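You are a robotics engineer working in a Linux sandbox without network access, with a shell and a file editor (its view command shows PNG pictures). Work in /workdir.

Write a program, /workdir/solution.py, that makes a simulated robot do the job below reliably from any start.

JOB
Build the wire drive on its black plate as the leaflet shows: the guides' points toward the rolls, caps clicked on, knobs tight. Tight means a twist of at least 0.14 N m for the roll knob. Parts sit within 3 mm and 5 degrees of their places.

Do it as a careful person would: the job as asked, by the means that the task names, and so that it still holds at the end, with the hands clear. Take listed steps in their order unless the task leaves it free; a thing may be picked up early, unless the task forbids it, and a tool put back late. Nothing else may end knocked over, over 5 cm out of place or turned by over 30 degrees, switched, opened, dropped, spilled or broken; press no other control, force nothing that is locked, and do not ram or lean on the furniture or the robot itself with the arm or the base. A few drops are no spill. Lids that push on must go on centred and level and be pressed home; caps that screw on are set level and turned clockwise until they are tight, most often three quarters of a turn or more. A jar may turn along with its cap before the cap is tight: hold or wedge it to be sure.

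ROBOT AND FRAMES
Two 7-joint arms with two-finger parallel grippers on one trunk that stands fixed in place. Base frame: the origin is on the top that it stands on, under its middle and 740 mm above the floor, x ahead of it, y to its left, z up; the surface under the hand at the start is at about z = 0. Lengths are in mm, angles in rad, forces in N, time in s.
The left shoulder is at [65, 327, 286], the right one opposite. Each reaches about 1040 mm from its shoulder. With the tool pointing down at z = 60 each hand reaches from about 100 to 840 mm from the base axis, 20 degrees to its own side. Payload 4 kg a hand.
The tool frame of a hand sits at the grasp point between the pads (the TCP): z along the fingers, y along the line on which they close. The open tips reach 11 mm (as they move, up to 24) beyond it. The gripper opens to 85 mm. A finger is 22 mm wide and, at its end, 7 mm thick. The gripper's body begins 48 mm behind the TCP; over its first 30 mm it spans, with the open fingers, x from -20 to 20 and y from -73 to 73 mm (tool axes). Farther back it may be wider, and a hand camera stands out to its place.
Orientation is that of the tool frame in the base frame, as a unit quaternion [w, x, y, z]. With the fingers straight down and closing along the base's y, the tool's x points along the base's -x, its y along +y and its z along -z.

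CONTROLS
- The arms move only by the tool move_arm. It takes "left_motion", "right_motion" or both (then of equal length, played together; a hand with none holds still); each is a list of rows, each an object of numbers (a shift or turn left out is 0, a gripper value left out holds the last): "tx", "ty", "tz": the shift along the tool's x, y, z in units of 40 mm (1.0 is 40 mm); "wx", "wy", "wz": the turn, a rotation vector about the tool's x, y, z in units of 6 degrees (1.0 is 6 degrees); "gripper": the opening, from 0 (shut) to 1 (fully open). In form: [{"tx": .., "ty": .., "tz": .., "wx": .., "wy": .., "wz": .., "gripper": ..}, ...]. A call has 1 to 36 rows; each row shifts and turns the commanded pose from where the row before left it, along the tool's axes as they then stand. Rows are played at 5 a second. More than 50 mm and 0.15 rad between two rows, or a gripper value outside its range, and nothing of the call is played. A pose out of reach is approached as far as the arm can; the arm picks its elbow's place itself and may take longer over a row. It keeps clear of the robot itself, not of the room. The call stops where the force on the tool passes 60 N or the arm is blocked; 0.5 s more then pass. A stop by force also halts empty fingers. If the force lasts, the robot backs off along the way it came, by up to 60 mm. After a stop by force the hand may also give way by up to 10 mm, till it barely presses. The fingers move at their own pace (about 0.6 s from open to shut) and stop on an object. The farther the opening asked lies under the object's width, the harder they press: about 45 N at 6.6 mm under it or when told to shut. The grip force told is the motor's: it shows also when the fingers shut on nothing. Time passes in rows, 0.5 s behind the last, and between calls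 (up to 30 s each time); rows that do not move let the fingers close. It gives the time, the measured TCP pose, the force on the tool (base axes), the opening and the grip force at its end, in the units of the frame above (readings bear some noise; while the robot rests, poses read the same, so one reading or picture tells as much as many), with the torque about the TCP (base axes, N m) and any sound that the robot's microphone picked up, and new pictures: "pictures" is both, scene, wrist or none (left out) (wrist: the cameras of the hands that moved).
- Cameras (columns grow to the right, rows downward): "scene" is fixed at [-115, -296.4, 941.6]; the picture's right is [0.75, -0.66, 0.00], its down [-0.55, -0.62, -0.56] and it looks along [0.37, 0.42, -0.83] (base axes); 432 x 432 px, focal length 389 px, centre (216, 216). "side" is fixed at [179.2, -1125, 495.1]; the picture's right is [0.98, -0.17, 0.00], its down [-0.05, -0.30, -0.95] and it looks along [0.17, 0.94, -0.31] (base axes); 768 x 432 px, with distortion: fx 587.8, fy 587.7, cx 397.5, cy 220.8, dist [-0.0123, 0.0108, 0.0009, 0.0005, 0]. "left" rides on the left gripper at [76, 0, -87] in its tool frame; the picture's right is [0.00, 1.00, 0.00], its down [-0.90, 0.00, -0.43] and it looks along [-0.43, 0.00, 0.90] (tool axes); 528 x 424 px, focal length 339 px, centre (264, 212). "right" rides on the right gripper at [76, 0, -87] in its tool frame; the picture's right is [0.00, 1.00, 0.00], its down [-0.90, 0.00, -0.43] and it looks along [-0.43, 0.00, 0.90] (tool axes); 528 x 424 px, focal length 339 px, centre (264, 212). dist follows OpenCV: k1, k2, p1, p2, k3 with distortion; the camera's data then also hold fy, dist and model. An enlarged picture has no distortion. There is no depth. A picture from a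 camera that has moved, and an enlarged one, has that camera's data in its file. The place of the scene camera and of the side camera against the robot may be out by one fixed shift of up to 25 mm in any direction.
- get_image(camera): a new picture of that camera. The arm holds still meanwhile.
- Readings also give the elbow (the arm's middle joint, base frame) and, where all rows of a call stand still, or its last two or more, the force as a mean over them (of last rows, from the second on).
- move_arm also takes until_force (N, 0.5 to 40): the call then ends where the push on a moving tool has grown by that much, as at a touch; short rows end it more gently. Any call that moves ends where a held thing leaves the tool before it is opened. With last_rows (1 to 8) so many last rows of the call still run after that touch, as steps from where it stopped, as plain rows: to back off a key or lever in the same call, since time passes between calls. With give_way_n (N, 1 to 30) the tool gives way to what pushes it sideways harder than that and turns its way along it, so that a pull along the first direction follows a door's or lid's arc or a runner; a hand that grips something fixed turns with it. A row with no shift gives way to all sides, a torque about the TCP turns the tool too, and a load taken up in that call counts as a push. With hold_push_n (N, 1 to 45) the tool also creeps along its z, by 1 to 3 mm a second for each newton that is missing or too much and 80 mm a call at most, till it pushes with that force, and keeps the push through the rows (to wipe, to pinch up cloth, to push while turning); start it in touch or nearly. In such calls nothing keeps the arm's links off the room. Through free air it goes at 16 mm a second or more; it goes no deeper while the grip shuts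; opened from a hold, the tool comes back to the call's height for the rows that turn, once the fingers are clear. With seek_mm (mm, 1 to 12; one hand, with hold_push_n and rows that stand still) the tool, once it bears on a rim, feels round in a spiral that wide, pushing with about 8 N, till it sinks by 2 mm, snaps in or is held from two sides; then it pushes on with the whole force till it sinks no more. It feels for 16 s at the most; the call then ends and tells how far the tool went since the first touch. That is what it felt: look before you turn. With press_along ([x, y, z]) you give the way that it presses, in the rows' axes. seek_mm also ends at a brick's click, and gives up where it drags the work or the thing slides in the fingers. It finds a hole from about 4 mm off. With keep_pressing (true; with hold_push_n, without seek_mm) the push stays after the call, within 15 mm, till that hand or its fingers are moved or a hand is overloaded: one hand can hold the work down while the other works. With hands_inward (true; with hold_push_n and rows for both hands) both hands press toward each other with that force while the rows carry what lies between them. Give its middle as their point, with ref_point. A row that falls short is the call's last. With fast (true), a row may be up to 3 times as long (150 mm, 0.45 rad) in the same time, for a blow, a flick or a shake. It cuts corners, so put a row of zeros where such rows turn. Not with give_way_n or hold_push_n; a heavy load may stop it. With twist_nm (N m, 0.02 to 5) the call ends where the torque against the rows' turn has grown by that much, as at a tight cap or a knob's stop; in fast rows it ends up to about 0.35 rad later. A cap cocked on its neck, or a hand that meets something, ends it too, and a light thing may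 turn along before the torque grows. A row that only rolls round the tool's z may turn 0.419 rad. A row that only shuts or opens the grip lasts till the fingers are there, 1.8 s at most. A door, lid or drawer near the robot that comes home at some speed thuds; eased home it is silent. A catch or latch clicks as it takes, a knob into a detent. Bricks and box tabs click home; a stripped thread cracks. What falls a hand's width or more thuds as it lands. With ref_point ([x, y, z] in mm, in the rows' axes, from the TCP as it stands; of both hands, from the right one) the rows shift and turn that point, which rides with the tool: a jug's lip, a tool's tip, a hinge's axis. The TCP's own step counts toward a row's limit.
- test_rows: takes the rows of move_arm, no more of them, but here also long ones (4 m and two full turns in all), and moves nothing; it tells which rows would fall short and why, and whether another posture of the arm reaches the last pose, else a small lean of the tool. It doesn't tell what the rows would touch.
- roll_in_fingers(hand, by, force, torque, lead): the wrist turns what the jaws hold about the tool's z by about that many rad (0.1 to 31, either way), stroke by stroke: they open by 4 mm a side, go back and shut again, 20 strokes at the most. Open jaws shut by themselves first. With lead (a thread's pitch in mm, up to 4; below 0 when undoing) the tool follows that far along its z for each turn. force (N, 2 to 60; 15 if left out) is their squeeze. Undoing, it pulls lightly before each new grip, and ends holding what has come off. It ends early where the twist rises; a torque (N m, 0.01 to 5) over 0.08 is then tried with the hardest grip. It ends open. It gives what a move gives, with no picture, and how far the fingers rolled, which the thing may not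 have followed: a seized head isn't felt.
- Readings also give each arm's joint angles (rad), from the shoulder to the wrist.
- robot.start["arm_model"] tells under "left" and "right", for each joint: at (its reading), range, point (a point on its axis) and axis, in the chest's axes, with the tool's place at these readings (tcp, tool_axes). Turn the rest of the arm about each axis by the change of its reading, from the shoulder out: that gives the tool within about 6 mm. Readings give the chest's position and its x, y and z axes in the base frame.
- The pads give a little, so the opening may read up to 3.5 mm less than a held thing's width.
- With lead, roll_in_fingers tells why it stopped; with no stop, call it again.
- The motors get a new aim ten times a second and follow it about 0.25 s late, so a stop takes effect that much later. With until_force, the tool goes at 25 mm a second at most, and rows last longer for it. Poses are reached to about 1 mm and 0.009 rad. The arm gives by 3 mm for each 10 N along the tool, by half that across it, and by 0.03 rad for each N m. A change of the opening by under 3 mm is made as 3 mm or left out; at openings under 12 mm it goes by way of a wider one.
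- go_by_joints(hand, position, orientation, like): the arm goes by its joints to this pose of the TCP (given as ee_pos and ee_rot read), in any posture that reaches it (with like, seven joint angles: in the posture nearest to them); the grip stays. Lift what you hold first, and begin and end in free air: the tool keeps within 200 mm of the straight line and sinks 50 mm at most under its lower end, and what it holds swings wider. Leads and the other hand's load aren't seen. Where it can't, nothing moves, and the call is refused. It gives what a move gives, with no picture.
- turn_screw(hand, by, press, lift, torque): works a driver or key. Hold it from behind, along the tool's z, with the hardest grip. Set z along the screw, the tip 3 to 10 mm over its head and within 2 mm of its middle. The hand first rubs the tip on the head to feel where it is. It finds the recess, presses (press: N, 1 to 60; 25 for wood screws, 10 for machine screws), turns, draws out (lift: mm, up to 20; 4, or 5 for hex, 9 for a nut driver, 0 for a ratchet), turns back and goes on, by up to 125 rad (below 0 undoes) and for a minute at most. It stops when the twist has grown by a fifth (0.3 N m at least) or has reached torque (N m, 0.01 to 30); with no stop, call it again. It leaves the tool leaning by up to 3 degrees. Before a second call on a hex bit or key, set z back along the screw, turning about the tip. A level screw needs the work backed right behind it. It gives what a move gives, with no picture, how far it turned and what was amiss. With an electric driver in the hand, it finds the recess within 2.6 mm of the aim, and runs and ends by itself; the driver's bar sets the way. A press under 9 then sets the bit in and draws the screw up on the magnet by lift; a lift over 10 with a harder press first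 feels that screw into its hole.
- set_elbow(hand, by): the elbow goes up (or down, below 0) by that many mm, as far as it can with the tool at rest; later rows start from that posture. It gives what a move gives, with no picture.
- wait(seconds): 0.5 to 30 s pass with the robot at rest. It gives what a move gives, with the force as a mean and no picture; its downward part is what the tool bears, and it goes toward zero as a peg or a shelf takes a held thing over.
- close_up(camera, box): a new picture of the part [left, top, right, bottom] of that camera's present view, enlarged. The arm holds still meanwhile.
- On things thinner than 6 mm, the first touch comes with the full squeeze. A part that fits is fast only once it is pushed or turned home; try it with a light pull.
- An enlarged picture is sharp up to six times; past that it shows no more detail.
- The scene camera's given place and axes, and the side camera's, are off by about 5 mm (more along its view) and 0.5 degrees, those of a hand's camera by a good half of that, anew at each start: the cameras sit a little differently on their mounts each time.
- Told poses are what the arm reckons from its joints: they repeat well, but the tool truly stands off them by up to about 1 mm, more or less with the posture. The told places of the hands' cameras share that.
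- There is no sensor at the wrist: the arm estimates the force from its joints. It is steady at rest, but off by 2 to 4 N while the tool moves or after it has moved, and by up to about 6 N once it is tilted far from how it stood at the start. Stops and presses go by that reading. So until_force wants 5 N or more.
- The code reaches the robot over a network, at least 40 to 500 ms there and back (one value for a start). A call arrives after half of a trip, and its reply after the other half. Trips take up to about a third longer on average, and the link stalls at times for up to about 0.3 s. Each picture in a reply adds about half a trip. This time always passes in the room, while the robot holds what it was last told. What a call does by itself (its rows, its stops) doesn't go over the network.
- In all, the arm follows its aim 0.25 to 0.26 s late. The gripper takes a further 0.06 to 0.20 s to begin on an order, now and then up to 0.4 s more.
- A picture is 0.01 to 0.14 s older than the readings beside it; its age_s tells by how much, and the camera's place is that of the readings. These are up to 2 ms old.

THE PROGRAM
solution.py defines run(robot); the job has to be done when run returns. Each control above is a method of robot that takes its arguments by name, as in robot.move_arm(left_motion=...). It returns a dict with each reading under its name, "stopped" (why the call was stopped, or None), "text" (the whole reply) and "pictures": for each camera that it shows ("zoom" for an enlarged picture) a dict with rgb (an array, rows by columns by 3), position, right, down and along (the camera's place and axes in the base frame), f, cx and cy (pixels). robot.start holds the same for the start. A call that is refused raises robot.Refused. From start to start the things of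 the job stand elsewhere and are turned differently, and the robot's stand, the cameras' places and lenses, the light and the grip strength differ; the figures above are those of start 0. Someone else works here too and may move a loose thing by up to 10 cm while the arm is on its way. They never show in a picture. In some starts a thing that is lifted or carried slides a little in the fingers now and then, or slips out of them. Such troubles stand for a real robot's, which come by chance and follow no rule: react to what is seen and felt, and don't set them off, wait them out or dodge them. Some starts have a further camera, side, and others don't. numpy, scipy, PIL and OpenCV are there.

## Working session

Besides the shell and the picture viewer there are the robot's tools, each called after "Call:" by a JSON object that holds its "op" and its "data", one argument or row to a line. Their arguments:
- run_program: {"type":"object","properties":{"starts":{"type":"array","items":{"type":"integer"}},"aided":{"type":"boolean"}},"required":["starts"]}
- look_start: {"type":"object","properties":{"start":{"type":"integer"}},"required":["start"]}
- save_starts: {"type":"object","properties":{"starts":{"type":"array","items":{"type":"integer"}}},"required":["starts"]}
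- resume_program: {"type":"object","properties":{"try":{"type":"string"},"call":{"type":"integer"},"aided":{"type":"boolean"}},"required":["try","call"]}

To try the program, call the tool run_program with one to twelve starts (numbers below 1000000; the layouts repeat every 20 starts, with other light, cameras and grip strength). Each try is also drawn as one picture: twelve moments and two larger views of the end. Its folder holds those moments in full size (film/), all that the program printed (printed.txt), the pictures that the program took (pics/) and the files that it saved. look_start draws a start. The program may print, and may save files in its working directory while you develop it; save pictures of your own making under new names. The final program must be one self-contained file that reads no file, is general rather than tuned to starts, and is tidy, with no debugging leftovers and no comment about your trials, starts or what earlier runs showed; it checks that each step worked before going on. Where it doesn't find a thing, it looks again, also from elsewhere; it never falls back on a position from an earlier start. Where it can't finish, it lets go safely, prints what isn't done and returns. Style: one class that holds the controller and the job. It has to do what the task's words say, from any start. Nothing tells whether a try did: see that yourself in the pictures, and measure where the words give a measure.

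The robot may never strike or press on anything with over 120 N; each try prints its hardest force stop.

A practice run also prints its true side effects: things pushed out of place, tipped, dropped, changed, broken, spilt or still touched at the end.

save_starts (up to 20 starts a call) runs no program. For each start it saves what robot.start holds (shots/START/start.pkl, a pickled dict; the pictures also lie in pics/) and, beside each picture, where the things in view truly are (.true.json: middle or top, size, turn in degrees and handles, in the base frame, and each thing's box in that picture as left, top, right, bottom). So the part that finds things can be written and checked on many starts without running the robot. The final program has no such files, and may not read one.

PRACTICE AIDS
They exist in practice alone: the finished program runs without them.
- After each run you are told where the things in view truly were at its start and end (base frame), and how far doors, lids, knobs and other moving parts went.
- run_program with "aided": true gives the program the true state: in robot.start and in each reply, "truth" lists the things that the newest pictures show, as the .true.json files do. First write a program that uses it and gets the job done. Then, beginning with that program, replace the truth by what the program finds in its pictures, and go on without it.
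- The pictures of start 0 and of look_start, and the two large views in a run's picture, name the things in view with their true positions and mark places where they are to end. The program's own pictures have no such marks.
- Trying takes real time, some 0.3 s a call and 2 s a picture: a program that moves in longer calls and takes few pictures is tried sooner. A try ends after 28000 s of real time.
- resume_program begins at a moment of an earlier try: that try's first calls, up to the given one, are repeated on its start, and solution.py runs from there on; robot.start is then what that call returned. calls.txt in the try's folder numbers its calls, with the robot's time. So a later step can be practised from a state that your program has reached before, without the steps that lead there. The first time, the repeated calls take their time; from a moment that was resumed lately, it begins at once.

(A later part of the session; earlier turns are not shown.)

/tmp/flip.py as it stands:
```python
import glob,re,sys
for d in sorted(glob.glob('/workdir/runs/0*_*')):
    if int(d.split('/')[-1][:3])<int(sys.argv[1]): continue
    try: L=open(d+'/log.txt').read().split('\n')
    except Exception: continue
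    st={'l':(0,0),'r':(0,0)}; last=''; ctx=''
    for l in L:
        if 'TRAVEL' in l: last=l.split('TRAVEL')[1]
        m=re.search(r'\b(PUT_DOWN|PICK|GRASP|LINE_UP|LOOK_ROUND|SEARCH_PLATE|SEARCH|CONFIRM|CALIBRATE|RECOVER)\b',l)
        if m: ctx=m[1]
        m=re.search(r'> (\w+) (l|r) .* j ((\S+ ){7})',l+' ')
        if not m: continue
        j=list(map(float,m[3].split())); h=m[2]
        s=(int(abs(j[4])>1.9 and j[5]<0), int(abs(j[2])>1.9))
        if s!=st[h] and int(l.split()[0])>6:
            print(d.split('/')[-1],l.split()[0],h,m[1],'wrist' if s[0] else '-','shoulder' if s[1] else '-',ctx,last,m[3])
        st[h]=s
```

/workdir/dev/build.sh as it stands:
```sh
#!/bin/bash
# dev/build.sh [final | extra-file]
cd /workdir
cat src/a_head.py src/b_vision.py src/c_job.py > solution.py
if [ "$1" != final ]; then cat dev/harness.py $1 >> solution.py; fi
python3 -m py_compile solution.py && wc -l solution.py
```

```bash
cd /workdir; grep -c "other arm\|leant\|robot's body\|REFUSED" runs/043*/log.txt; grep -h "other arm\|leant\|robot's body\|REFUSED" runs/043*/log.txt | cut -c1-330; python3 /tmp/flip.py 43; grep "!!" runs/043_start2/log.txt | cut -c1-120; cp -r src dev/src_043
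```

```text
runs/043_start10/log.txt:0
runs/043_start12/log.txt:0
runs/043_start19/log.txt:0
runs/043_start2/log.txt:0
runs/043_start3/log.txt:0
runs/043_start7/log.txt:1
 127  280.2         REFUSED go_by_joints it found no way there; nothing moved
043_start7 95 r move - shoulder PUT_DOWN  P(399.6,-209.2,122.5,y-90.0,l70.0) 1.9 -1.6 2.0 2.1 0.4 0.7 1.7 
043_start7 98 r move - - PUT_DOWN  P(399.6,-209.2,122.5,y-90.0,l70.0) 1.9 -1.5 1.9 2.1 0.3 0.7 1.7 
043_start7 99 r set_ - shoulder PICK  P(400.0,-200.0,120.9,y-90.0,l0.0) 2.3 -1.0 2.7 2.1 -0.8 1.0 2.8 
043_start7 106 r move - - GRASP  P(399.7,-187.5,98.2,y-89.8,l-22.0) 3.0 -1.0 1.9 1.9 1.1 1.5 -0.0 
043_start7 107 r set_ - shoulder PUT_DOWN  P(400.0,-222.6,108.0,y-90.0,l67.7) 3.1 -0.9 2.0 1.9 1.0 1.4 0.0 
043_start7 108 r move - - PUT_DOWN  P(400.0,-222.6,108.0,y-90.0,l67.7) 1.8 -1.9 1.6 2.1 0.9 1.0 1.1 
043_start7 111 r set_ - shoulder PUT_DOWN  P(399.9,-222.6,110.3,y-90.0,l67.7) 1.9 -1.4 2.0 2.1 0.1 0.7 1.9 
043_start7 126 r move - - LINE_UP  P(293.8,114.9,159.9,y-179.9,l-0.2) 3.1 -1.1 1.6 1.8 1.1 1.4 -1.0 
  64  119.2     !! the inlet guide slipped out of the fingers
  91  201.3       !! the inlet guide slipped out of the fingers
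  91  201.3     !! the inlet guide slipped out of the fingers
 143  311.0     !! the middle guide slipped out of the fingers
 161  357.3     !! the middle guide isn't where it was seen
 299  701.9     !! the outlet guide slipped out of the fingers
```

```bash
cd /workdir; cat src/b_vision.py | sed -n 1,290p
```

```text
# ---------------------------------------------------------------- pictures

def camera_axes(picture):
    return Rotation.from_matrix(np.array([picture["right"], picture["down"], picture["along"]]).T).as_matrix()


def project(view, points):
    """The pixels at which these points show."""
    local = (np.asarray(points, float) - view.origin) @ view.axes
    return view.centre + view.f * local[..., :2] / np.maximum(local[..., 2:], 1.0)


def cast(view, pixels, height):
    """Where the rays through these pixels meet the level plane at this height."""
    flat = (np.asarray(pixels, float) - view.centre) / view.f
    rays = np.concatenate([flat, np.ones(flat.shape[:-1] + (1,))], -1) @ view.axes.T
    return view.origin + rays * (height - view.origin[2]) / np.minimum(rays[..., 2:], -0.05)


def remounted(view, mount):
    """The view with its camera shifted (mm) and turned (rad) in its own axes."""
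    return SimpleNamespace(**{**vars(view), "origin": view.origin + view.axes @ mount[:3],
                              "axes": view.axes @ Rotation.from_rotvec(mount[3:]).as_matrix()})


def reframed(view, origin, axes):
    """The view in the frame that has this origin and these axes."""
    return SimpleNamespace(**{**vars(view), "origin": (view.origin - origin) @ axes, "axes": axes.T @ view.axes})


def lookup(image, pixels):
    """The image's values at these pixels, zero outside of it."""
    u, v = np.floor(pixels[..., 0]).astype(int), np.floor(pixels[..., 1]).astype(int)
    inside = (u >= 0) & (u < image.shape[1]) & (v >= 0) & (v < image.shape[0])
    values = image[np.where(inside, v, 0), np.where(inside, u, 0)]
    return values * (inside if image.ndim == 2 else inside[..., None])


def shadow_of(view, *solids):
    """Mask of the pixels that convex solids, given by their corners, cover."""
    mask = np.zeros(view.rgb.shape[:2], np.uint8)
    for corners in solids:
        if ((corners - view.origin) @ view.axes[:, 2]).max() > 10:
            pixels = np.clip(project(view, corners) - 0.5, -3e4, 3e4)
            cv2.fillConvexPoly(mask, cv2.convexHull(np.round(pixels * 8).astype(np.int32)), 1, shift=3)
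    return mask > 0


def grown(mask, pixels):
    size = 2 * max(1, int(round(pixels))) + 1
    return cv2.dilate(mask.astype(np.uint8), cv2.getStructuringElement(cv2.MORPH_ELLIPSE, (size, size))) > 0


def colour_masks(view):
    """Sorts the pixels by colour, against the table top's colour in this very picture."""
    log = np.log(cv2.GaussianBlur(view.rgb.astype(np.float32), (0, 0), 0.7) + 8)
    warm, tan, light = log[..., 0] - log[..., 1], log[..., 1] - log[..., 2], log.mean(2)
    table = (tan > 0.16) & (tan < 0.6) & (warm > -0.03) & (warm < 0.33) & (light > 4.1)
    if table.sum() < 500:
        table = np.ones_like(table)
    for spread in (0.15, 0.08):
        near = np.hypot(warm - np.median(warm[table]), tan - np.median(tan[table])) < spread
        table = table & near if (table & near).any() else table
    warm, tan, light = (x - np.median(x[table]) for x in (warm, tan, light))
    golden = (abs(warm) < 0.28) & (tan > 0.11)
    masks = {
        "table": (np.hypot(warm, tan) < 0.095) & (light > -0.9),
        "green": (warm < -0.35) & (tan > -0.15),
        "blue": (warm < -0.12) & (tan < -0.42),
        "red": (warm > 0.35) & (tan < 0.05 + 0.25 * warm),
        "orange": (warm > 0.28) & (tan > 0.05 + 0.25 * warm),
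        "yellow": golden & (tan > 0.42 - 0.35 * light),
        "brass": golden & (tan < 0.42 - 0.35 * light),
    }
    vivid = masks["green"] | masks["blue"] | masks["red"]
    halo = grown(cv2.morphologyEx(vivid.astype(np.uint8), cv2.MORPH_OPEN, np.ones((3, 3))), 2)
    grey = ((tan < -0.075) | (light < -0.9)) & (abs(warm + 0.07) < 0.25) & (tan < 0.25) & ~halo
    gleam = cv2.morphologyEx(light, cv2.MORPH_TOPHAT, np.ones((45, 45))) * (grey & (light > -0.2))
    white = gleam > np.maximum(0.13, 0.4 * ndimage.maximum_filter(gleam, 35))
    slope = np.linalg.norm([cv2.Sobel(log, -1, *order) / 8 for order in ((1, 0), (0, 1))], axis=(0, 3))
    return SimpleNamespace(light=light, slope=slope, grey=grey, white=white, **masks)


def blobs(mask):
    """The mask's patches, with their holes filled."""
    solid = ndimage.binary_fill_holes(cv2.morphologyEx(mask.astype(np.uint8), cv2.MORPH_CLOSE, np.ones((3, 3))))
    solid = cv2.morphologyEx(solid.astype(np.uint8), cv2.MORPH_OPEN, np.ones((3, 3)))
    count, labels, stats, _ = cv2.connectedComponentsWithStats(solid, connectivity=4)
    return [labels == label for label in range(1, count) if stats[label, cv2.CC_STAT_AREA] > 40]


def middle_of(mask):
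    moments = cv2.moments(mask.astype(np.uint8), True)
    return np.array([moments["m10"], moments["m01"]]) / max(moments["m00"], 1) + 0.5


def outline_of(view, name, spot):
    """The pixels that show a standing part's colour."""
    if name == "middle guide":  # only its top is white: its sides mirror the table
        return shadow_of(view, cylinder_corners(spot + 40.5 * UP, 7.4, 1.5))
    return shadow_of(view, *(cylinder_corners(spot, *cylinder) for cylinder in KINDS[name].body))


def match_part(view, blob, name):
    """Where a part of this kind would stand to give this patch, and how well it would (0 to 1)."""
    colours, middle = view.colours, middle_of(blob)
    spot = cast(view, middle, 0.4 * KINDS[name].body[-1][1]) * [1, 1, 0]
    scale = scale_at(view, spot)
    for _ in range(3):
        outline = outline_of(view, name, spot)
        seen = outline & ~view.hidden
        if not seen.any():
            return spot, 0.0
        spot = spot + cast(view, middle, 0) - cast(view, middle_of(seen), 0)
    rim = grown(outline, 9 * scale) & ~grown(outline, 3 * scale) & ~view.hidden
    whole_border = grown(blob, 1) & grown(~blob, 1)
    border = whole_border & ~grown(view.hidden, 2)
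    light, brass = np.median(colours.light[blob]), colours.brass & (name in GUIDES)
    points = brass[shadow_of(view, cylinder_corners(spot + 14 * UP, 20, 6))].sum() / scale ** 2
    telling = {"knob": light < -0.6, "roll gear": light > -1.3, "middle guide": 5 < points < 220}.get(name, True)
    if not (telling and rim.any() and border.any()) or np.percentile(colours.slope[border], 35) < 0.03:
        return spot, 0.0
    overlap, around = (blob & seen).sum() / (blob | seen).sum(), (colours.table | brass)[rim].mean()
    return spot, overlap * min(1.0, around / 0.7) * (border.sum() / whole_border.sum()) ** 0.5


def stands_out(view, blob, scale):
    """Whether a patch, whatever its shape, is a thing of its own on the table."""
    rim = grown(blob, 10 * scale) & ~grown(blob, 5 * scale) & ~view.hidden
    sharp = np.percentile(view.colours.slope[grown(blob, 1) & grown(~blob, 1)], 50) > 0.05
    apart = view.hidden[grown(blob, 2) & ~blob].mean() < 0.38 and view.colours.table[rim].sum() > 0.75 * rim.sum()
    return sharp and apart and blob.sum() > 150 * scale ** 2


def loose_parts(view, sought):
    """The parts on the table in a view: (kind, spot, score) for each; the kind that is sought may lie any way up."""
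    found, best = [], []
    for colour in sorted({kind.colour for kind in KINDS.values()}):
        names = [name for name in KINDS if KINDS[name].colour == colour]
        for blob, name in itertools.product(blobs(getattr(view.colours, colour) & ~view.hidden), names):
            middle = cast(view, middle_of(blob), 12) * [1, 1, 0]
            scale, far = scale_at(view, middle), np.linalg.norm((middle - view.origin)[:2])
            if view.origin[2] > 0.75 * far and 90 < blob.sum() / scale ** 2 < 4500:
                spot, score = match_part(view, blob, name)
                if name == sought and score < 0.72 and stands_out(view, blob, scale):
                    spot, score = middle, max(score, 0.51)
                found.append((name, spot, score))
    for name, spot, score in sorted(found, key=lambda candidate: -candidate[2]):
        if score > 0.5 and all(np.linalg.norm(spot - other[1]) > 28 for other in best):
            best.append((name, spot, score))
    return best


def find_plate(views):
    """The plate's rough frame, from its dark top and white arrow, or None."""
    step = 2.0
    xs, ys = np.arange(40, 720, step), np.arange(-480, 480, step)
    grid = np.stack([*np.meshgrid(xs, ys), np.full((len(ys), len(xs)), PLATE_TOP)], -1)
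    dark, seen, light = (np.zeros(grid.shape[:2], np.float32) for _ in range(3))
    for view in views:
        pixels, free = project(view, grid), ~view.fingers
        dark += lookup(view.colours.grey & (view.colours.light < -0.25) & free, pixels)
        light += lookup(view.colours.light * free, pixels)
        seen += lookup(free, pixels)
    evidence, light = (2 * dark - seen) / np.maximum(seen, 1), light / np.maximum(seen, 1)
    local = np.stack(np.meshgrid(*[np.arange(-75, 76) * step] * 2), -1)
    best = (0.0, None)
    for yaw in range(0, 180, 2):
        outside = (abs(local @ turned("z", yaw)[:2, :2]) - [100, 70]).max(-1)
        inner, rim = outside < 0, (outside > 0) & (outside < 22)
        match = cv2.filter2D(evidence, -1, (inner / inner.sum() - rim / rim.sum()).astype(np.float32))
        row, column = np.unravel_index(match.argmax(), match.shape)
        if match[row, column] > best[0]:
            best = (match[row, column], (xs[column], ys[row], yaw))
    if best[0] < 0.7:
        return None
    x, y, yaw = best[1]
    light = ndimage.maximum_filter(light, 5)
    arrow = np.array([(u, ARROW[0][1]) for u in range(44, 76, 2)])

    def arrow_light(angle):
        return lookup(light, (arrow @ turned("z", angle)[:2, :2].T + [x - xs[0], y - ys[0]]) / step + 0.5).mean()

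    return np.array([x, y, PLATE_TOP, wrapped(max((yaw, yaw + 180), key=arrow_light))])


def find_leaflet(views, plate):
    """The leaflet's frame: origin in the middle of its lower edge, y away from its reader."""
    half, back, top = LEAFLET
    slope = np.array([0, back, top]) / np.hypot(back, top)
    paper = [(u, 0, 0) + slope * s for u in np.linspace(4 - half, half - 4, 30) for s in (3, 6)]
    paper += [(u * (half - 4), 0, 0) + slope * s for u in (-1, 1) for s in range(15, 200, 15)]
    table = [(u, -v, 0) for u in np.linspace(-half, half, 30) for v in (4, 9)]
    table += [(u * (half + 6), 0, 0) + slope * s for u in (-1, 1) for s in range(0, 50, 4)]
    maps = []
    for view in views:
        white = view.colours.grey & (view.colours.light > -0.3)
        contrast = (white.astype(np.float32) - view.colours.table) * ~view.fingers
        maps.append(cv2.GaussianBlur(contrast, (0, 0), 1.5))
    points, signs = np.array(paper + table), np.r_[np.ones(len(paper)), -np.ones(len(table))]
    best = np.array([*placed(plate, [0, 165, 0])[:2], plate[3]])
    for steps, counts in (((7, 14, 2.5), (11, 7, 6)), ((2, 3, 0.6), (4, 5, 4))):
        shifts = np.array(list(itertools.product(*(np.arange(-n, n + 1) * s for s, n in zip(steps[:2], counts)))))
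        options = []
        for yaw in best[2] + np.arange(-counts[2], counts[2] + 1) * steps[2]:
            spots = points @ turned("z", yaw).T + np.c_[best[:2] + shifts, np.zeros(len(shifts))][:, None]
            score = sum(lookup(m, project(view, spots)) @ signs for m, view in zip(maps, views))
            options.append((score.max(), *(best[:2] + shifts[score.argmax()]), yaw))
        best = np.array(max(options)[1:])
    return np.array([*best[:2], 0.0, best[2]])


# ------------------------------------------------- fitting edges to pictures
# An edge model takes the camera's place in the thing's own frame and gives
# points on the edges that show from there, with the edges' directions.

def line(start, end, count, trim=0.12):
    start, end = np.array(start, float), np.array(end, float)
    points = start + np.linspace(trim, 1 - trim, count)[:, None] * (end - start)
    return points, np.tile(unit(end - start), (count, 1))


def polygon(corners, z, counts, trim=0.12):
    ends = zip(corners, [*corners[1:], corners[0]], itertools.cycle(counts))
    return [line((*a, z), (*b, z), count, trim) for a, b, count in ends]


def arc(radius, z, count, middle=0.0, span=360.0):
    angles = np.radians(middle + span * ((np.arange(count) + 0.5) / count - 0.5))
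    c, s, zero = np.cos(angles), np.sin(angles), np.zeros(count)
    return np.c_[radius * c, radius * s, zero + z], np.c_[-s, c, zero]


def lip(radius, z, bevel, count, eye):
    """A top's chamfered edge (bevel below 0 in a bore): the chamfer's middle where it shows."""
    points, directions = arc(1.0, 0.0, count)
    shown = 0.25 + 0.25 * np.sign(bevel) * points @ unit(eye * [1, 1, 0])
    return points * (radius + shown * bevel)[:, None] + np.outer(z - shown * abs(bevel), UP), directions


def rounded(edge, radius, eye):
    """The outline of a rod of this radius round an edge that runs anticlockwise."""
    points, directions = edge
    return points + radius * unit(np.cross(directions, eye - points)), directions


def flanks(radius, low, high, eye, count):
    """The two straight sides of an upright cylinder."""
    spread = np.degrees(np.arccos(min(1.0, radius / max(np.linalg.norm(eye[:2]), 1e-6))))
    feet = [turned("z", heading(eye) + side * spread)[:, 0] * radius for side in (-1, 1)]
    return [line(foot + low * UP, foot + high * UP, count) for foot in feet]


def plate_edges(eye):
    """The plate's arrow and its rounded rim."""
    edges = polygon(ARROW, 0.3, (6, 2, 10, 2, 10, 2, 6), 0.25)
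    corners = [(95.9, -65.9), (95.9, 65.9), (-95.9, 65.9), (-95.9, -65.9)]
    for points, directions in polygon(corners, -3.8, (22, 30), 0.04):
        facing = np.cross(directions[0], UP) @ (eye - points[0]) > 0
        edges.append(rounded((points - facing * 4.55 * UP, directions), 4.1, eye))
    return edges


def block_edges(name, eye):
    """The edges of a guide's block, which are rounded by 1 mm, but for the stretches that its brass may hide."""
    half, edges = np.array([KINDS[name].width / 2, KINDS[name].width / 2 - 1, 20]), []
    for k, *signs in itertools.product(range(3), (1, -1), (1, -1)):
        along, *faces = np.roll(np.eye(3), -k, 0) * np.c_[[1, *signs]]
        middle = 21 * UP + sum(faces) * half
        facing = [(eye - middle) @ face > 0 for face in faces]
        points, directions = line(middle - along * half, middle + along * half, 20 if k == 2 else 12, 0.05)
        outward = unit(sum(faces) if all(facing) else np.cross(along, eye - middle))
        clear = abs(points[:, 2] - 17.5) > 7
        if middle[2] < 20 and eye[2] > 1:
            clear = (abs((points - middle) @ along) > 0.65 * half[k]) & (middle[0] >= 0)
        if any(facing) and not (all(facing) and k == 2):
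            edges.append((points[clear] + outward * np.sign(outward @ sum(faces)), directions[clear]))
    return edges


def brass_edges(name, eye):
    """The flanks of a guide's brass cones, and the rim where one leaves the block."""
    aside, edges = unit(np.cross([1, 0, 0], eye - 17 * UP)), []
    for cone in GUIDES[name]:
        start, root = cone[0]
        if eye[0] * np.sign(start) > -25:
            edges += [line(*([x, 0, 17] + side * radius * aside for x, radius in cone), 8) for side in (1, -1)]
        if eye[0] * np.sign(start) > 25 and abs(start) < 10:
            points, directions = arc(root, start, 10, heading((eye - 17 * UP)[1:]), 120)
```

```bash
cd /workdir; cat src/b_vision.py | sed -n 290,560p
```

```text
            points, directions = arc(root, start, 10, heading((eye - 17 * UP)[1:]), 120)
            edges.append((np.roll(points, 1, 1) + 17 * UP, np.roll(directions, 1, 1)))
    return edges


def whole_edges(name, eye):
    """A part's edges together with those of a guide's brass."""
    return part_edges(name, eye) + (brass_edges(name, eye) if name in GUIDES else [])


def round_edges(name, eye):
    """The rims and sides of a round part from any side: what its body doesn't hide, evenly spread as they show."""
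    body, bore, edges, low = KINDS[name].body, BORES.get(name), [], 0
    for radius, top in body:
        edges += [arc(radius - 0.3, z, int(6 * radius)) for z in (low, top) if z in (0, top)]
        edges += flanks(radius, low, top, eye, top - low)
        low = top
    for z in (0,) if name == "cap" else (0, low):
        edges += [arc(bore, z, 60)] if bore else polygon(SQUARE, z, (12,))
    if name.endswith("gear"):  # wherever the teeth stand, they give lines along the rim and toward the axis
        (radius, top), outward = body[0], arc(1.0, 0, 70)[0]
        edges += [(outward * (radius - 1.4) + z * UP, outward) for z in (0, top)]
        edges += [(outward * radius + z * UP, 0 * outward + UP) for z in (2.5, 7.5)]
    points, directions = (np.vstack(column) for column in zip(*edges))
    rays = unit(eye - points)
    x, y, z = (points[:, None] + rays[:, None] * np.arange(1.0, 45, 2)[:, None]).T
    hidden = np.any([(np.hypot(x, y) < radius - 0.4) & (z > 0) & (z < top) for radius, top in body], axis=(0, 1))
    cells = np.round(rays[~hidden] @ null_space([eye]) * np.linalg.norm(eye) / 1.5)
    spread = np.unique(cells, axis=0, return_index=True)[1]
    return [(points[~hidden][spread], directions[~hidden][spread])]


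def fallen_edges(name, rest, eye):
    """The edges of a part that has fallen over."""
    axes = turned("y", rest.tilt) @ turned("z", rest.twist)
    edges = (whole_edges if name in GUIDES else round_edges)(name, (eye - rest.foot) @ axes)
    return [(points @ axes.T + rest.foot, directions @ axes.T) for points, directions in edges]


def part_edges(name, eye):
    """The edges that show best on an upright part: its rims, its bore and its sides."""
    near = heading(eye)
    if name.endswith("gear"):
        bore = polygon(SQUARE, 24, (14,)) if name == "drive gear" else [lip(BORES[name], 24, -0.5, 50, eye)]
        return [*bore, lip(10.48, 24, 0.5, 40, eye), *flanks(11, 12, 23, eye, 6)]
    if name.endswith("roll"):
        return [lip(19.53, 13, 0.5, 60, eye), lip(11.8, 13, -0.5, 40, eye), arc(20, 0.5, 20, near, 120)]
    if name == "cap":
        return [rounded(arc(11.3, 12.8, 44, near + 180, 190), 2.2, eye), arc(13.4, 0.2, 36, near, 150)]
    if name == "knob":
        return [arc(3.3, 27.7, 30), arc(12.05, 27.6, 50), arc(13.9, 0.4, 26, near, 140)]
    return block_edges(name, eye)


def pose_axes(pose):
    """The axes of a thing's pose (x, y, z, yaw, tilt about x, tilt about y)."""
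    return turned("x", pose[4]) @ turned("y", pose[5]) @ turned("z", pose[3])


def edge_points(view, model, pose):
    edges = model((view.origin - pose[:3]) @ pose_axes(pose))
    return tuple(np.vstack(column) for column in zip(*edges))


def traced(view, edges, pose):
    """The pixels of a thing's edge points, and the edges' normals there."""
    axes = pose_axes(pose)
    pixels = project(view, edges[0] @ axes.T + pose[:3])
    along = unit(project(view, (edges[0] + 0.1 * edges[1]) @ axes.T + pose[:3]) - pixels)
    return pixels, np.c_[-along[:, 1], along[:, 0]]


def scale_at(view, point):
    """Pixels for each mm at this point."""
    return view.f / ((point[:3] - view.origin) @ view.axes[:, 2])


def smoothed(view, pixels):
    return cv2.GaussianBlur(np.log(view.rgb.astype(np.float32) + 14), (0, 0), max(pixels, 0.7))


def nearest_edges(image, pixels, normals, reach):
    """How far along each normal the clearest edge lies, and how clear it is."""
    offsets = np.linspace(-reach, reach, 41)
    samples = (pixels[:, None] + normals[:, None] * offsets[:, None] - 0.5).astype(np.float32)
    profile = cv2.remap(image, samples[..., 0], samples[..., 1], cv2.INTER_LINEAR, borderMode=cv2.BORDER_REPLICATE)
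    gap = int(np.clip(round(10 / reach), 1, 5))
    slope = np.linalg.norm(profile[:, 2 * gap:] - profile[:, :-2 * gap], axis=2) / (gap * reach / 10)
    offsets = offsets[gap:-gap]
    peak = (slope * np.exp(-0.5 * (offsets / reach) ** 2)).argmax(1)
    height = slope[np.arange(len(peak)), peak]
    crest = np.maximum(slope - 0.8 * height[:, None], 0) * (abs(offsets - offsets[peak, None]) < 0.4 * reach)
    inside = ((pixels > 3) & (pixels < np.array(image.shape[1::-1]) - 3)).all(1)
    height = height * inside * (peak > 0) * (peak < len(offsets) - 1)
    return (crest * offsets).sum(1) / (crest.sum(1) + 1e-9), height


def fit_edges(views, model, guess, spread, reaches, blur):
    """Fits a thing's pose to its edges in the views.

    guess and spread hold the pose's six numbers and may go on with six for the
    camera's mount; a spread of zero holds a number fixed. Gives the numbers and the
    share of the edge points in sight that the pictures bear out.
    """
    guess, spread = (np.r_[x, np.zeros(12 - len(x))] for x in (guess, spread))
    free, state = np.flatnonzero(spread), guess.copy()
    images = [smoothed(view, blur * scale_at(view, guess)) for view in views]

    def misfit(numbers, matches):
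        return np.concatenate([((traced(remounted(view, numbers[6:]), edges, numbers)[0] - found) * normals).sum(1)
                               / scale for view, edges, found, normals, scale in matches])

    for reach in reaches:
        matches, weights, in_sight = [], [], 0
        for view, image in zip(views, images):
            seen_from, scale = remounted(view, state[6:]), scale_at(view, state)
            edges = edge_points(seen_from, model, state)
            pixels, normals = traced(seen_from, edges, state)
            offsets, clear = nearest_edges(image, pixels, normals, max(reach * scale, 2.0))
            visible = lookup(~view.fingers, pixels)
            in_sight += visible.sum()
            clear = clear * max(1.0, blur * scale) * visible
            matches.append((view, edges, pixels + normals * offsets[:, None], normals, scale))
            weights.append(np.where(clear > 0.025, clear / (clear + 0.05), 0))
        weights, noise = np.concatenate(weights), reach / 4
        for _ in range(3):
            errors = misfit(state, matches)
            slopes = np.stack([(misfit(state + np.eye(12)[k] * spread[k] * 1e-3, matches) - errors) * 1e3
                               for k in free], 1)
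            trust = weights / (1 + (errors / noise) ** 2) / (4 * noise) ** 2
            pull = slopes.T @ (trust * errors) + (state - guess)[free] / spread[free]
            state[free] -= spread[free] * np.linalg.solve(slopes.T * trust @ slopes + np.eye(len(free)), pull)
    borne_out = (abs(misfit(state, matches)) < 0.45) & (weights > 0)
    return state, borne_out.sum() / max(in_sight, 0.3 * len(weights))


def level_grid(reach, step):
    """Level shifts, about step apart, up to reach in x and y."""
    ranges = [np.linspace(-limit, limit, 2 * int(limit / step) + 1) for limit in reach]
    return np.array(list(itertools.product(*ranges, [0])))


def edge_strengths(view, model, poses, shifts):
    """For each pose and shift: how clear an edge (0 to 1) the picture has along each of a thing's edge points."""
    scale = scale_at(view, poses[0])
    image = smoothed(view, 0.45 * scale)
    dx, dy = (cv2.Sobel(image, -1, *order) * ~view.fingers[..., None] * scale / 8 for order in ((1, 0), (0, 1)))
    tensor = np.stack([(dx * dx).sum(2), (dx * dy).sum(2), (dy * dy).sum(2)], -1)
    for pose in poses:
        edges = edge_points(view, model, pose)
        normals = traced(view, edges, pose)[1]
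        values = lookup(tensor, project(view, edges[0] @ pose_axes(pose).T + pose[:3] + shifts[:, None]))
        across = np.maximum((values * np.c_[normals[:, 0] ** 2, 2 * normals.prod(1), normals[:, 1] ** 2]).sum(-1), 0)
        along = np.maximum(values[..., 0] + values[..., 2] - across, 0)
        strength = np.maximum(np.sqrt(across) - np.sqrt(along), 0)
        yield strength / (strength + 0.15)


def clearness(view, model, pose, reach):
    """How clear (0 to 1) a thing's edges show at this pose, or up to reach beside it."""
    return next(edge_strengths(view, model, [pose], level_grid((reach, reach), 0.3))).mean(1).max()


def search_edges(view, model, poses, reach, step=0.6):
    """The pose, of these shifted level by up to reach, that lays a thing's edges best on the picture."""
    shifts = level_grid(reach, step)
    scores = np.array([strengths.mean(1) for strengths in edge_strengths(view, model, poses, shifts)])
    pose, shift = np.unravel_index(scores.argmax(), scores.shape)
    return poses[pose] + np.r_[shifts[shift], 0, 0, 0]


def find_on_plate(views, name, plate):
    """The spot on the plate where the views show a loose part, standing or lying, or None."""
    spots, scores = placed(plate, level_grid((100, 70), 1.5)), []
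    for tilt, period in ((0, KINDS[name].period), (90, 360)):
        model = partial(fallen_edges, name, leaning_rest(name, tilt)._replace(twist=tilt))
        poses = [np.r_[plate[:3], yaw, 0, 0] for yaw in range(0, period or 1, 12)]
        scores.append([[(clear - 0.2).sum(1) for clear in edge_strengths(view, model, poses, spots - plate[:3])]
                       for view in views])
    scores = np.maximum(np.hstack(scores), 0).sum(0).max(0)
    best = spots[scores.argmax()]
    return best if scores.max() > 1.3 * scores[np.linalg.norm(spots - best, axis=1) > 20].max() + 12 else None


def fit_part(view, model, guess, spread):
    """Fits a part's pose to an enlarged picture."""
    pose, share = fit_edges([view], model, guess, spread, (1.5, 0.9, 0.6, 0.6), 0.15)
    return pose[:6], share


def measure_standing(view, name, spot):
    """The pose of a part that stands near this spot, and the share of its edges that show."""
    model, period = partial(whole_edges, name), KINDS[name].period
    poses = [np.r_[spot, yaw, 0, 0] for yaw in range(0, period or 1, 6)]
    pose, share = fit_part(view, model, search_edges(view, model, poses, (15, 15)), [2, 2, 0.5, 5 * (period > 0)])
    if name == "cap":  # upside down, it has the same outline but shows its bore
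        share *= clearness(view, lambda eye: [arc(BORES[name], 15, 30)], pose, 1.8) < 0.3
    return pose, share


def measure_fallen(view, name, spot):
    """The pose of a guide that lies near this spot, how it rests, and the share of its edges that show."""
    poses, options = [np.r_[spot, yaw, 0, 0] for yaw in range(0, 360, 6)], []
    for rest in fallen_rests(name):
        model = partial(fallen_edges, name, rest)
        pose, share = fit_part(view, model, search_edges(view, model, poses, (15, 15), 0.9), [2, 2, 0.5, 5])
        options.append((pose, rest, share))
    return max(options, key=lambda option: option[2])


def measure_tumbled(view, name, spot):
    """The pose of a round part near this spot, whichever way up it is, how it rests, and how much speaks for it."""
    options = []
    for tilt in (0, 30, 45, 60, 75, 90) + (() if name.endswith("roll") else (105, 120, 135, 150, 180)):
        rest, loose = leaning_rest(name, tilt), 5 * (tilt % 180 > 0)
        model = partial(fallen_edges, name, rest)
        poses = [np.r_[spot, yaw, 0, 0] for yaw in range(0, 360 if loose else 90, 8)]
        guess = search_edges(view, model, poses, (15, 15), 0.9)
        pose, share = fit_edges([view], model, guess, [2, 2, 4, 5, loose, loose], (2.2, 1.5, 0.9, 0.6, 0.6), 0.15)
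        evidence = (next(edge_strengths(view, model, [pose], np.zeros((1, 3)))) - 0.1).sum() * share
        axis, foot = (pose_axes(pose) @ vector for vector in (turned("y", tilt)[:, 2], rest.foot))
        if loose:
            pose[3], tilt = heading(axis), np.degrees(np.arccos(axis[2]))
        rest = Rest(tilt, 0.0, (foot + (pose[2] - spot[2]) * UP) @ turned("z", pose[3]))
        options.append((pose[:6], rest, evidence * (1 if abs(wrapped(tilt, 90)) < 6 else 0.85)))
    return max(options, key=lambda option: option[2])


def identify(view, name, spot):
    """The kind, pose and rest of the part near this spot, which was taken for this kind, or None."""
    alike = [other for other in KINDS if KINDS[other].colour == KINDS[name].colour]
    name, pose, share = max(((name, *measure_standing(view, name, spot)) for name in alike), key=lambda r: r[2])
    if name in GUIDES and share < 0.85:
        *fallen, fallen_share = measure_fallen(view, name, spot)
        if fallen_share > max(share + 0.08, 0.75):
            return name, *fallen
    elif share < 0.8:
        other, *tumbled, evidence = max(((name, *measure_tumbled(view, name, spot)) for name in alike),
                                        key=lambda r: r[3])
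        if evidence > (14 if other.endswith("gear") else 28) and (tumbled[1].tilt > 20 or share < 0.62):
            return other, *tumbled
    return (name, pose, STANDING) if share > (0.75 if name in GUIDES else 0.62) else None


def measure_held(view, name, gripped):
    """The pose of a part in the fingers, in a view in the upright hand's frame: as gripped, slid down or tipped."""
    model, twist, up = partial(whole_edges, name), 4 * (name == "drive gear"), pose_axes(gripped)[:, 2]
    pose, share = fit_part(view, model, gripped, [1, 1, 0.3, twist, 0, 0.3])
    lower = [gripped - np.r_[drop * up, 0, 0, 0] for drop in np.arange(1.5, 15, 0.75)]
    slid, slid_share = fit_part(view, model, search_edges(view, model, lower, (0, 0.6)), [0.15, 0.5, 2, twist, 0, 1])
    stayed = abs(pose[0] - gripped[0]) < 1.2 and share > slid_share - 0.15
    if not stayed and share < slid_share + 0.15:
        pose, share = slid, slid_share
    if share < 0.7:
        pivot = (KINDS[name].tips[0] + 5) * up
        askew = [gripped + np.r_[pivot - turned("y", tilt) @ pivot, 0, 0, tilt] for tilt in range(-36, 37, 3)]
        tipped = fit_part(view, model, search_edges(view, model, askew, (6, 0.6)), [1, 0.5, 1.5, twist, 0, 3])
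        if tipped[1] > max(share + 0.15, 0.75):
            return tipped
    return pose, share


def measure_at_home(view, name, foot, yaw):
    """The pose of a part that should sit on this spot, and the share of its edges that show."""
    model = partial(part_edges, name)
    guess = search_edges(view, model, [np.r_[foot, yaw, 0, 0]], (1.8, 1.8))
    pose, share = fit_part(view, model, guess, [1, 1, 0.7, 3 * (KINDS[name].period > 0)])
    if KINDS[name].period == 360:  # turned about, a guide's block looks the same but its brass doesn't
        brass = partial(brass_edges, name)
        share *= clearness(view, brass, pose, 0.6) > clearness(view, brass, pose + [0, 0, 0, 180, 0, 0], 0.6)
    return pose, share
```

```bash
cd /workdir; dev/build.sh; cat dev/story.py
```

```text
1709 solution.py
import sys,glob,re
for d in sorted(glob.glob(f'/workdir/runs/{sys.argv[1]}*')):
    L=open(d+'/log.txt').read().split('\n'); out=[]; on=False; last=''
    for k,l in enumerate(L):
        w=l.split()
        if len(w)<3: continue
        t=' '.join(w[2:])
        if w[2]=='INSTALL':
            if on: print('  ',' | '.join(out))
            out=[w[0]+' '+t[8:]]; on=False
        elif w[2]=='DROPPED': on=True; out.append('drop%.0f'%float(w[-1]))
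        elif w[2]=='!!':
            on=True
            if t!=last: out.append(w[0]+':'+t[3:].replace('out of the fingers','').replace('the ','')[-34:])
            last=t; continue
        elif w[2] in('SEARCH','SEARCH_PLATE','PUT_DOWN','CLEAR','ROCK'): out.append(w[2].lower()); on=True
        elif w[2]=='tumbled': out.append('T(%s %.0f e%.0f)'%(t.split('[')[0][8:].strip()[-4:],float(w[-3]),float(w[-1]))); on=True
        elif w[2]=='=' and t.startswith('= [<') and 'SEARCH_PLATE' in ' '.join(x for x in L[max(0,k-30):k]) and len(t)<50: out.append('onplate')
        if w[2] not in('>','='): last=''
    if on: print('  ',' | '.join(out))
    print(d[-11:],L[-2][:12])
```

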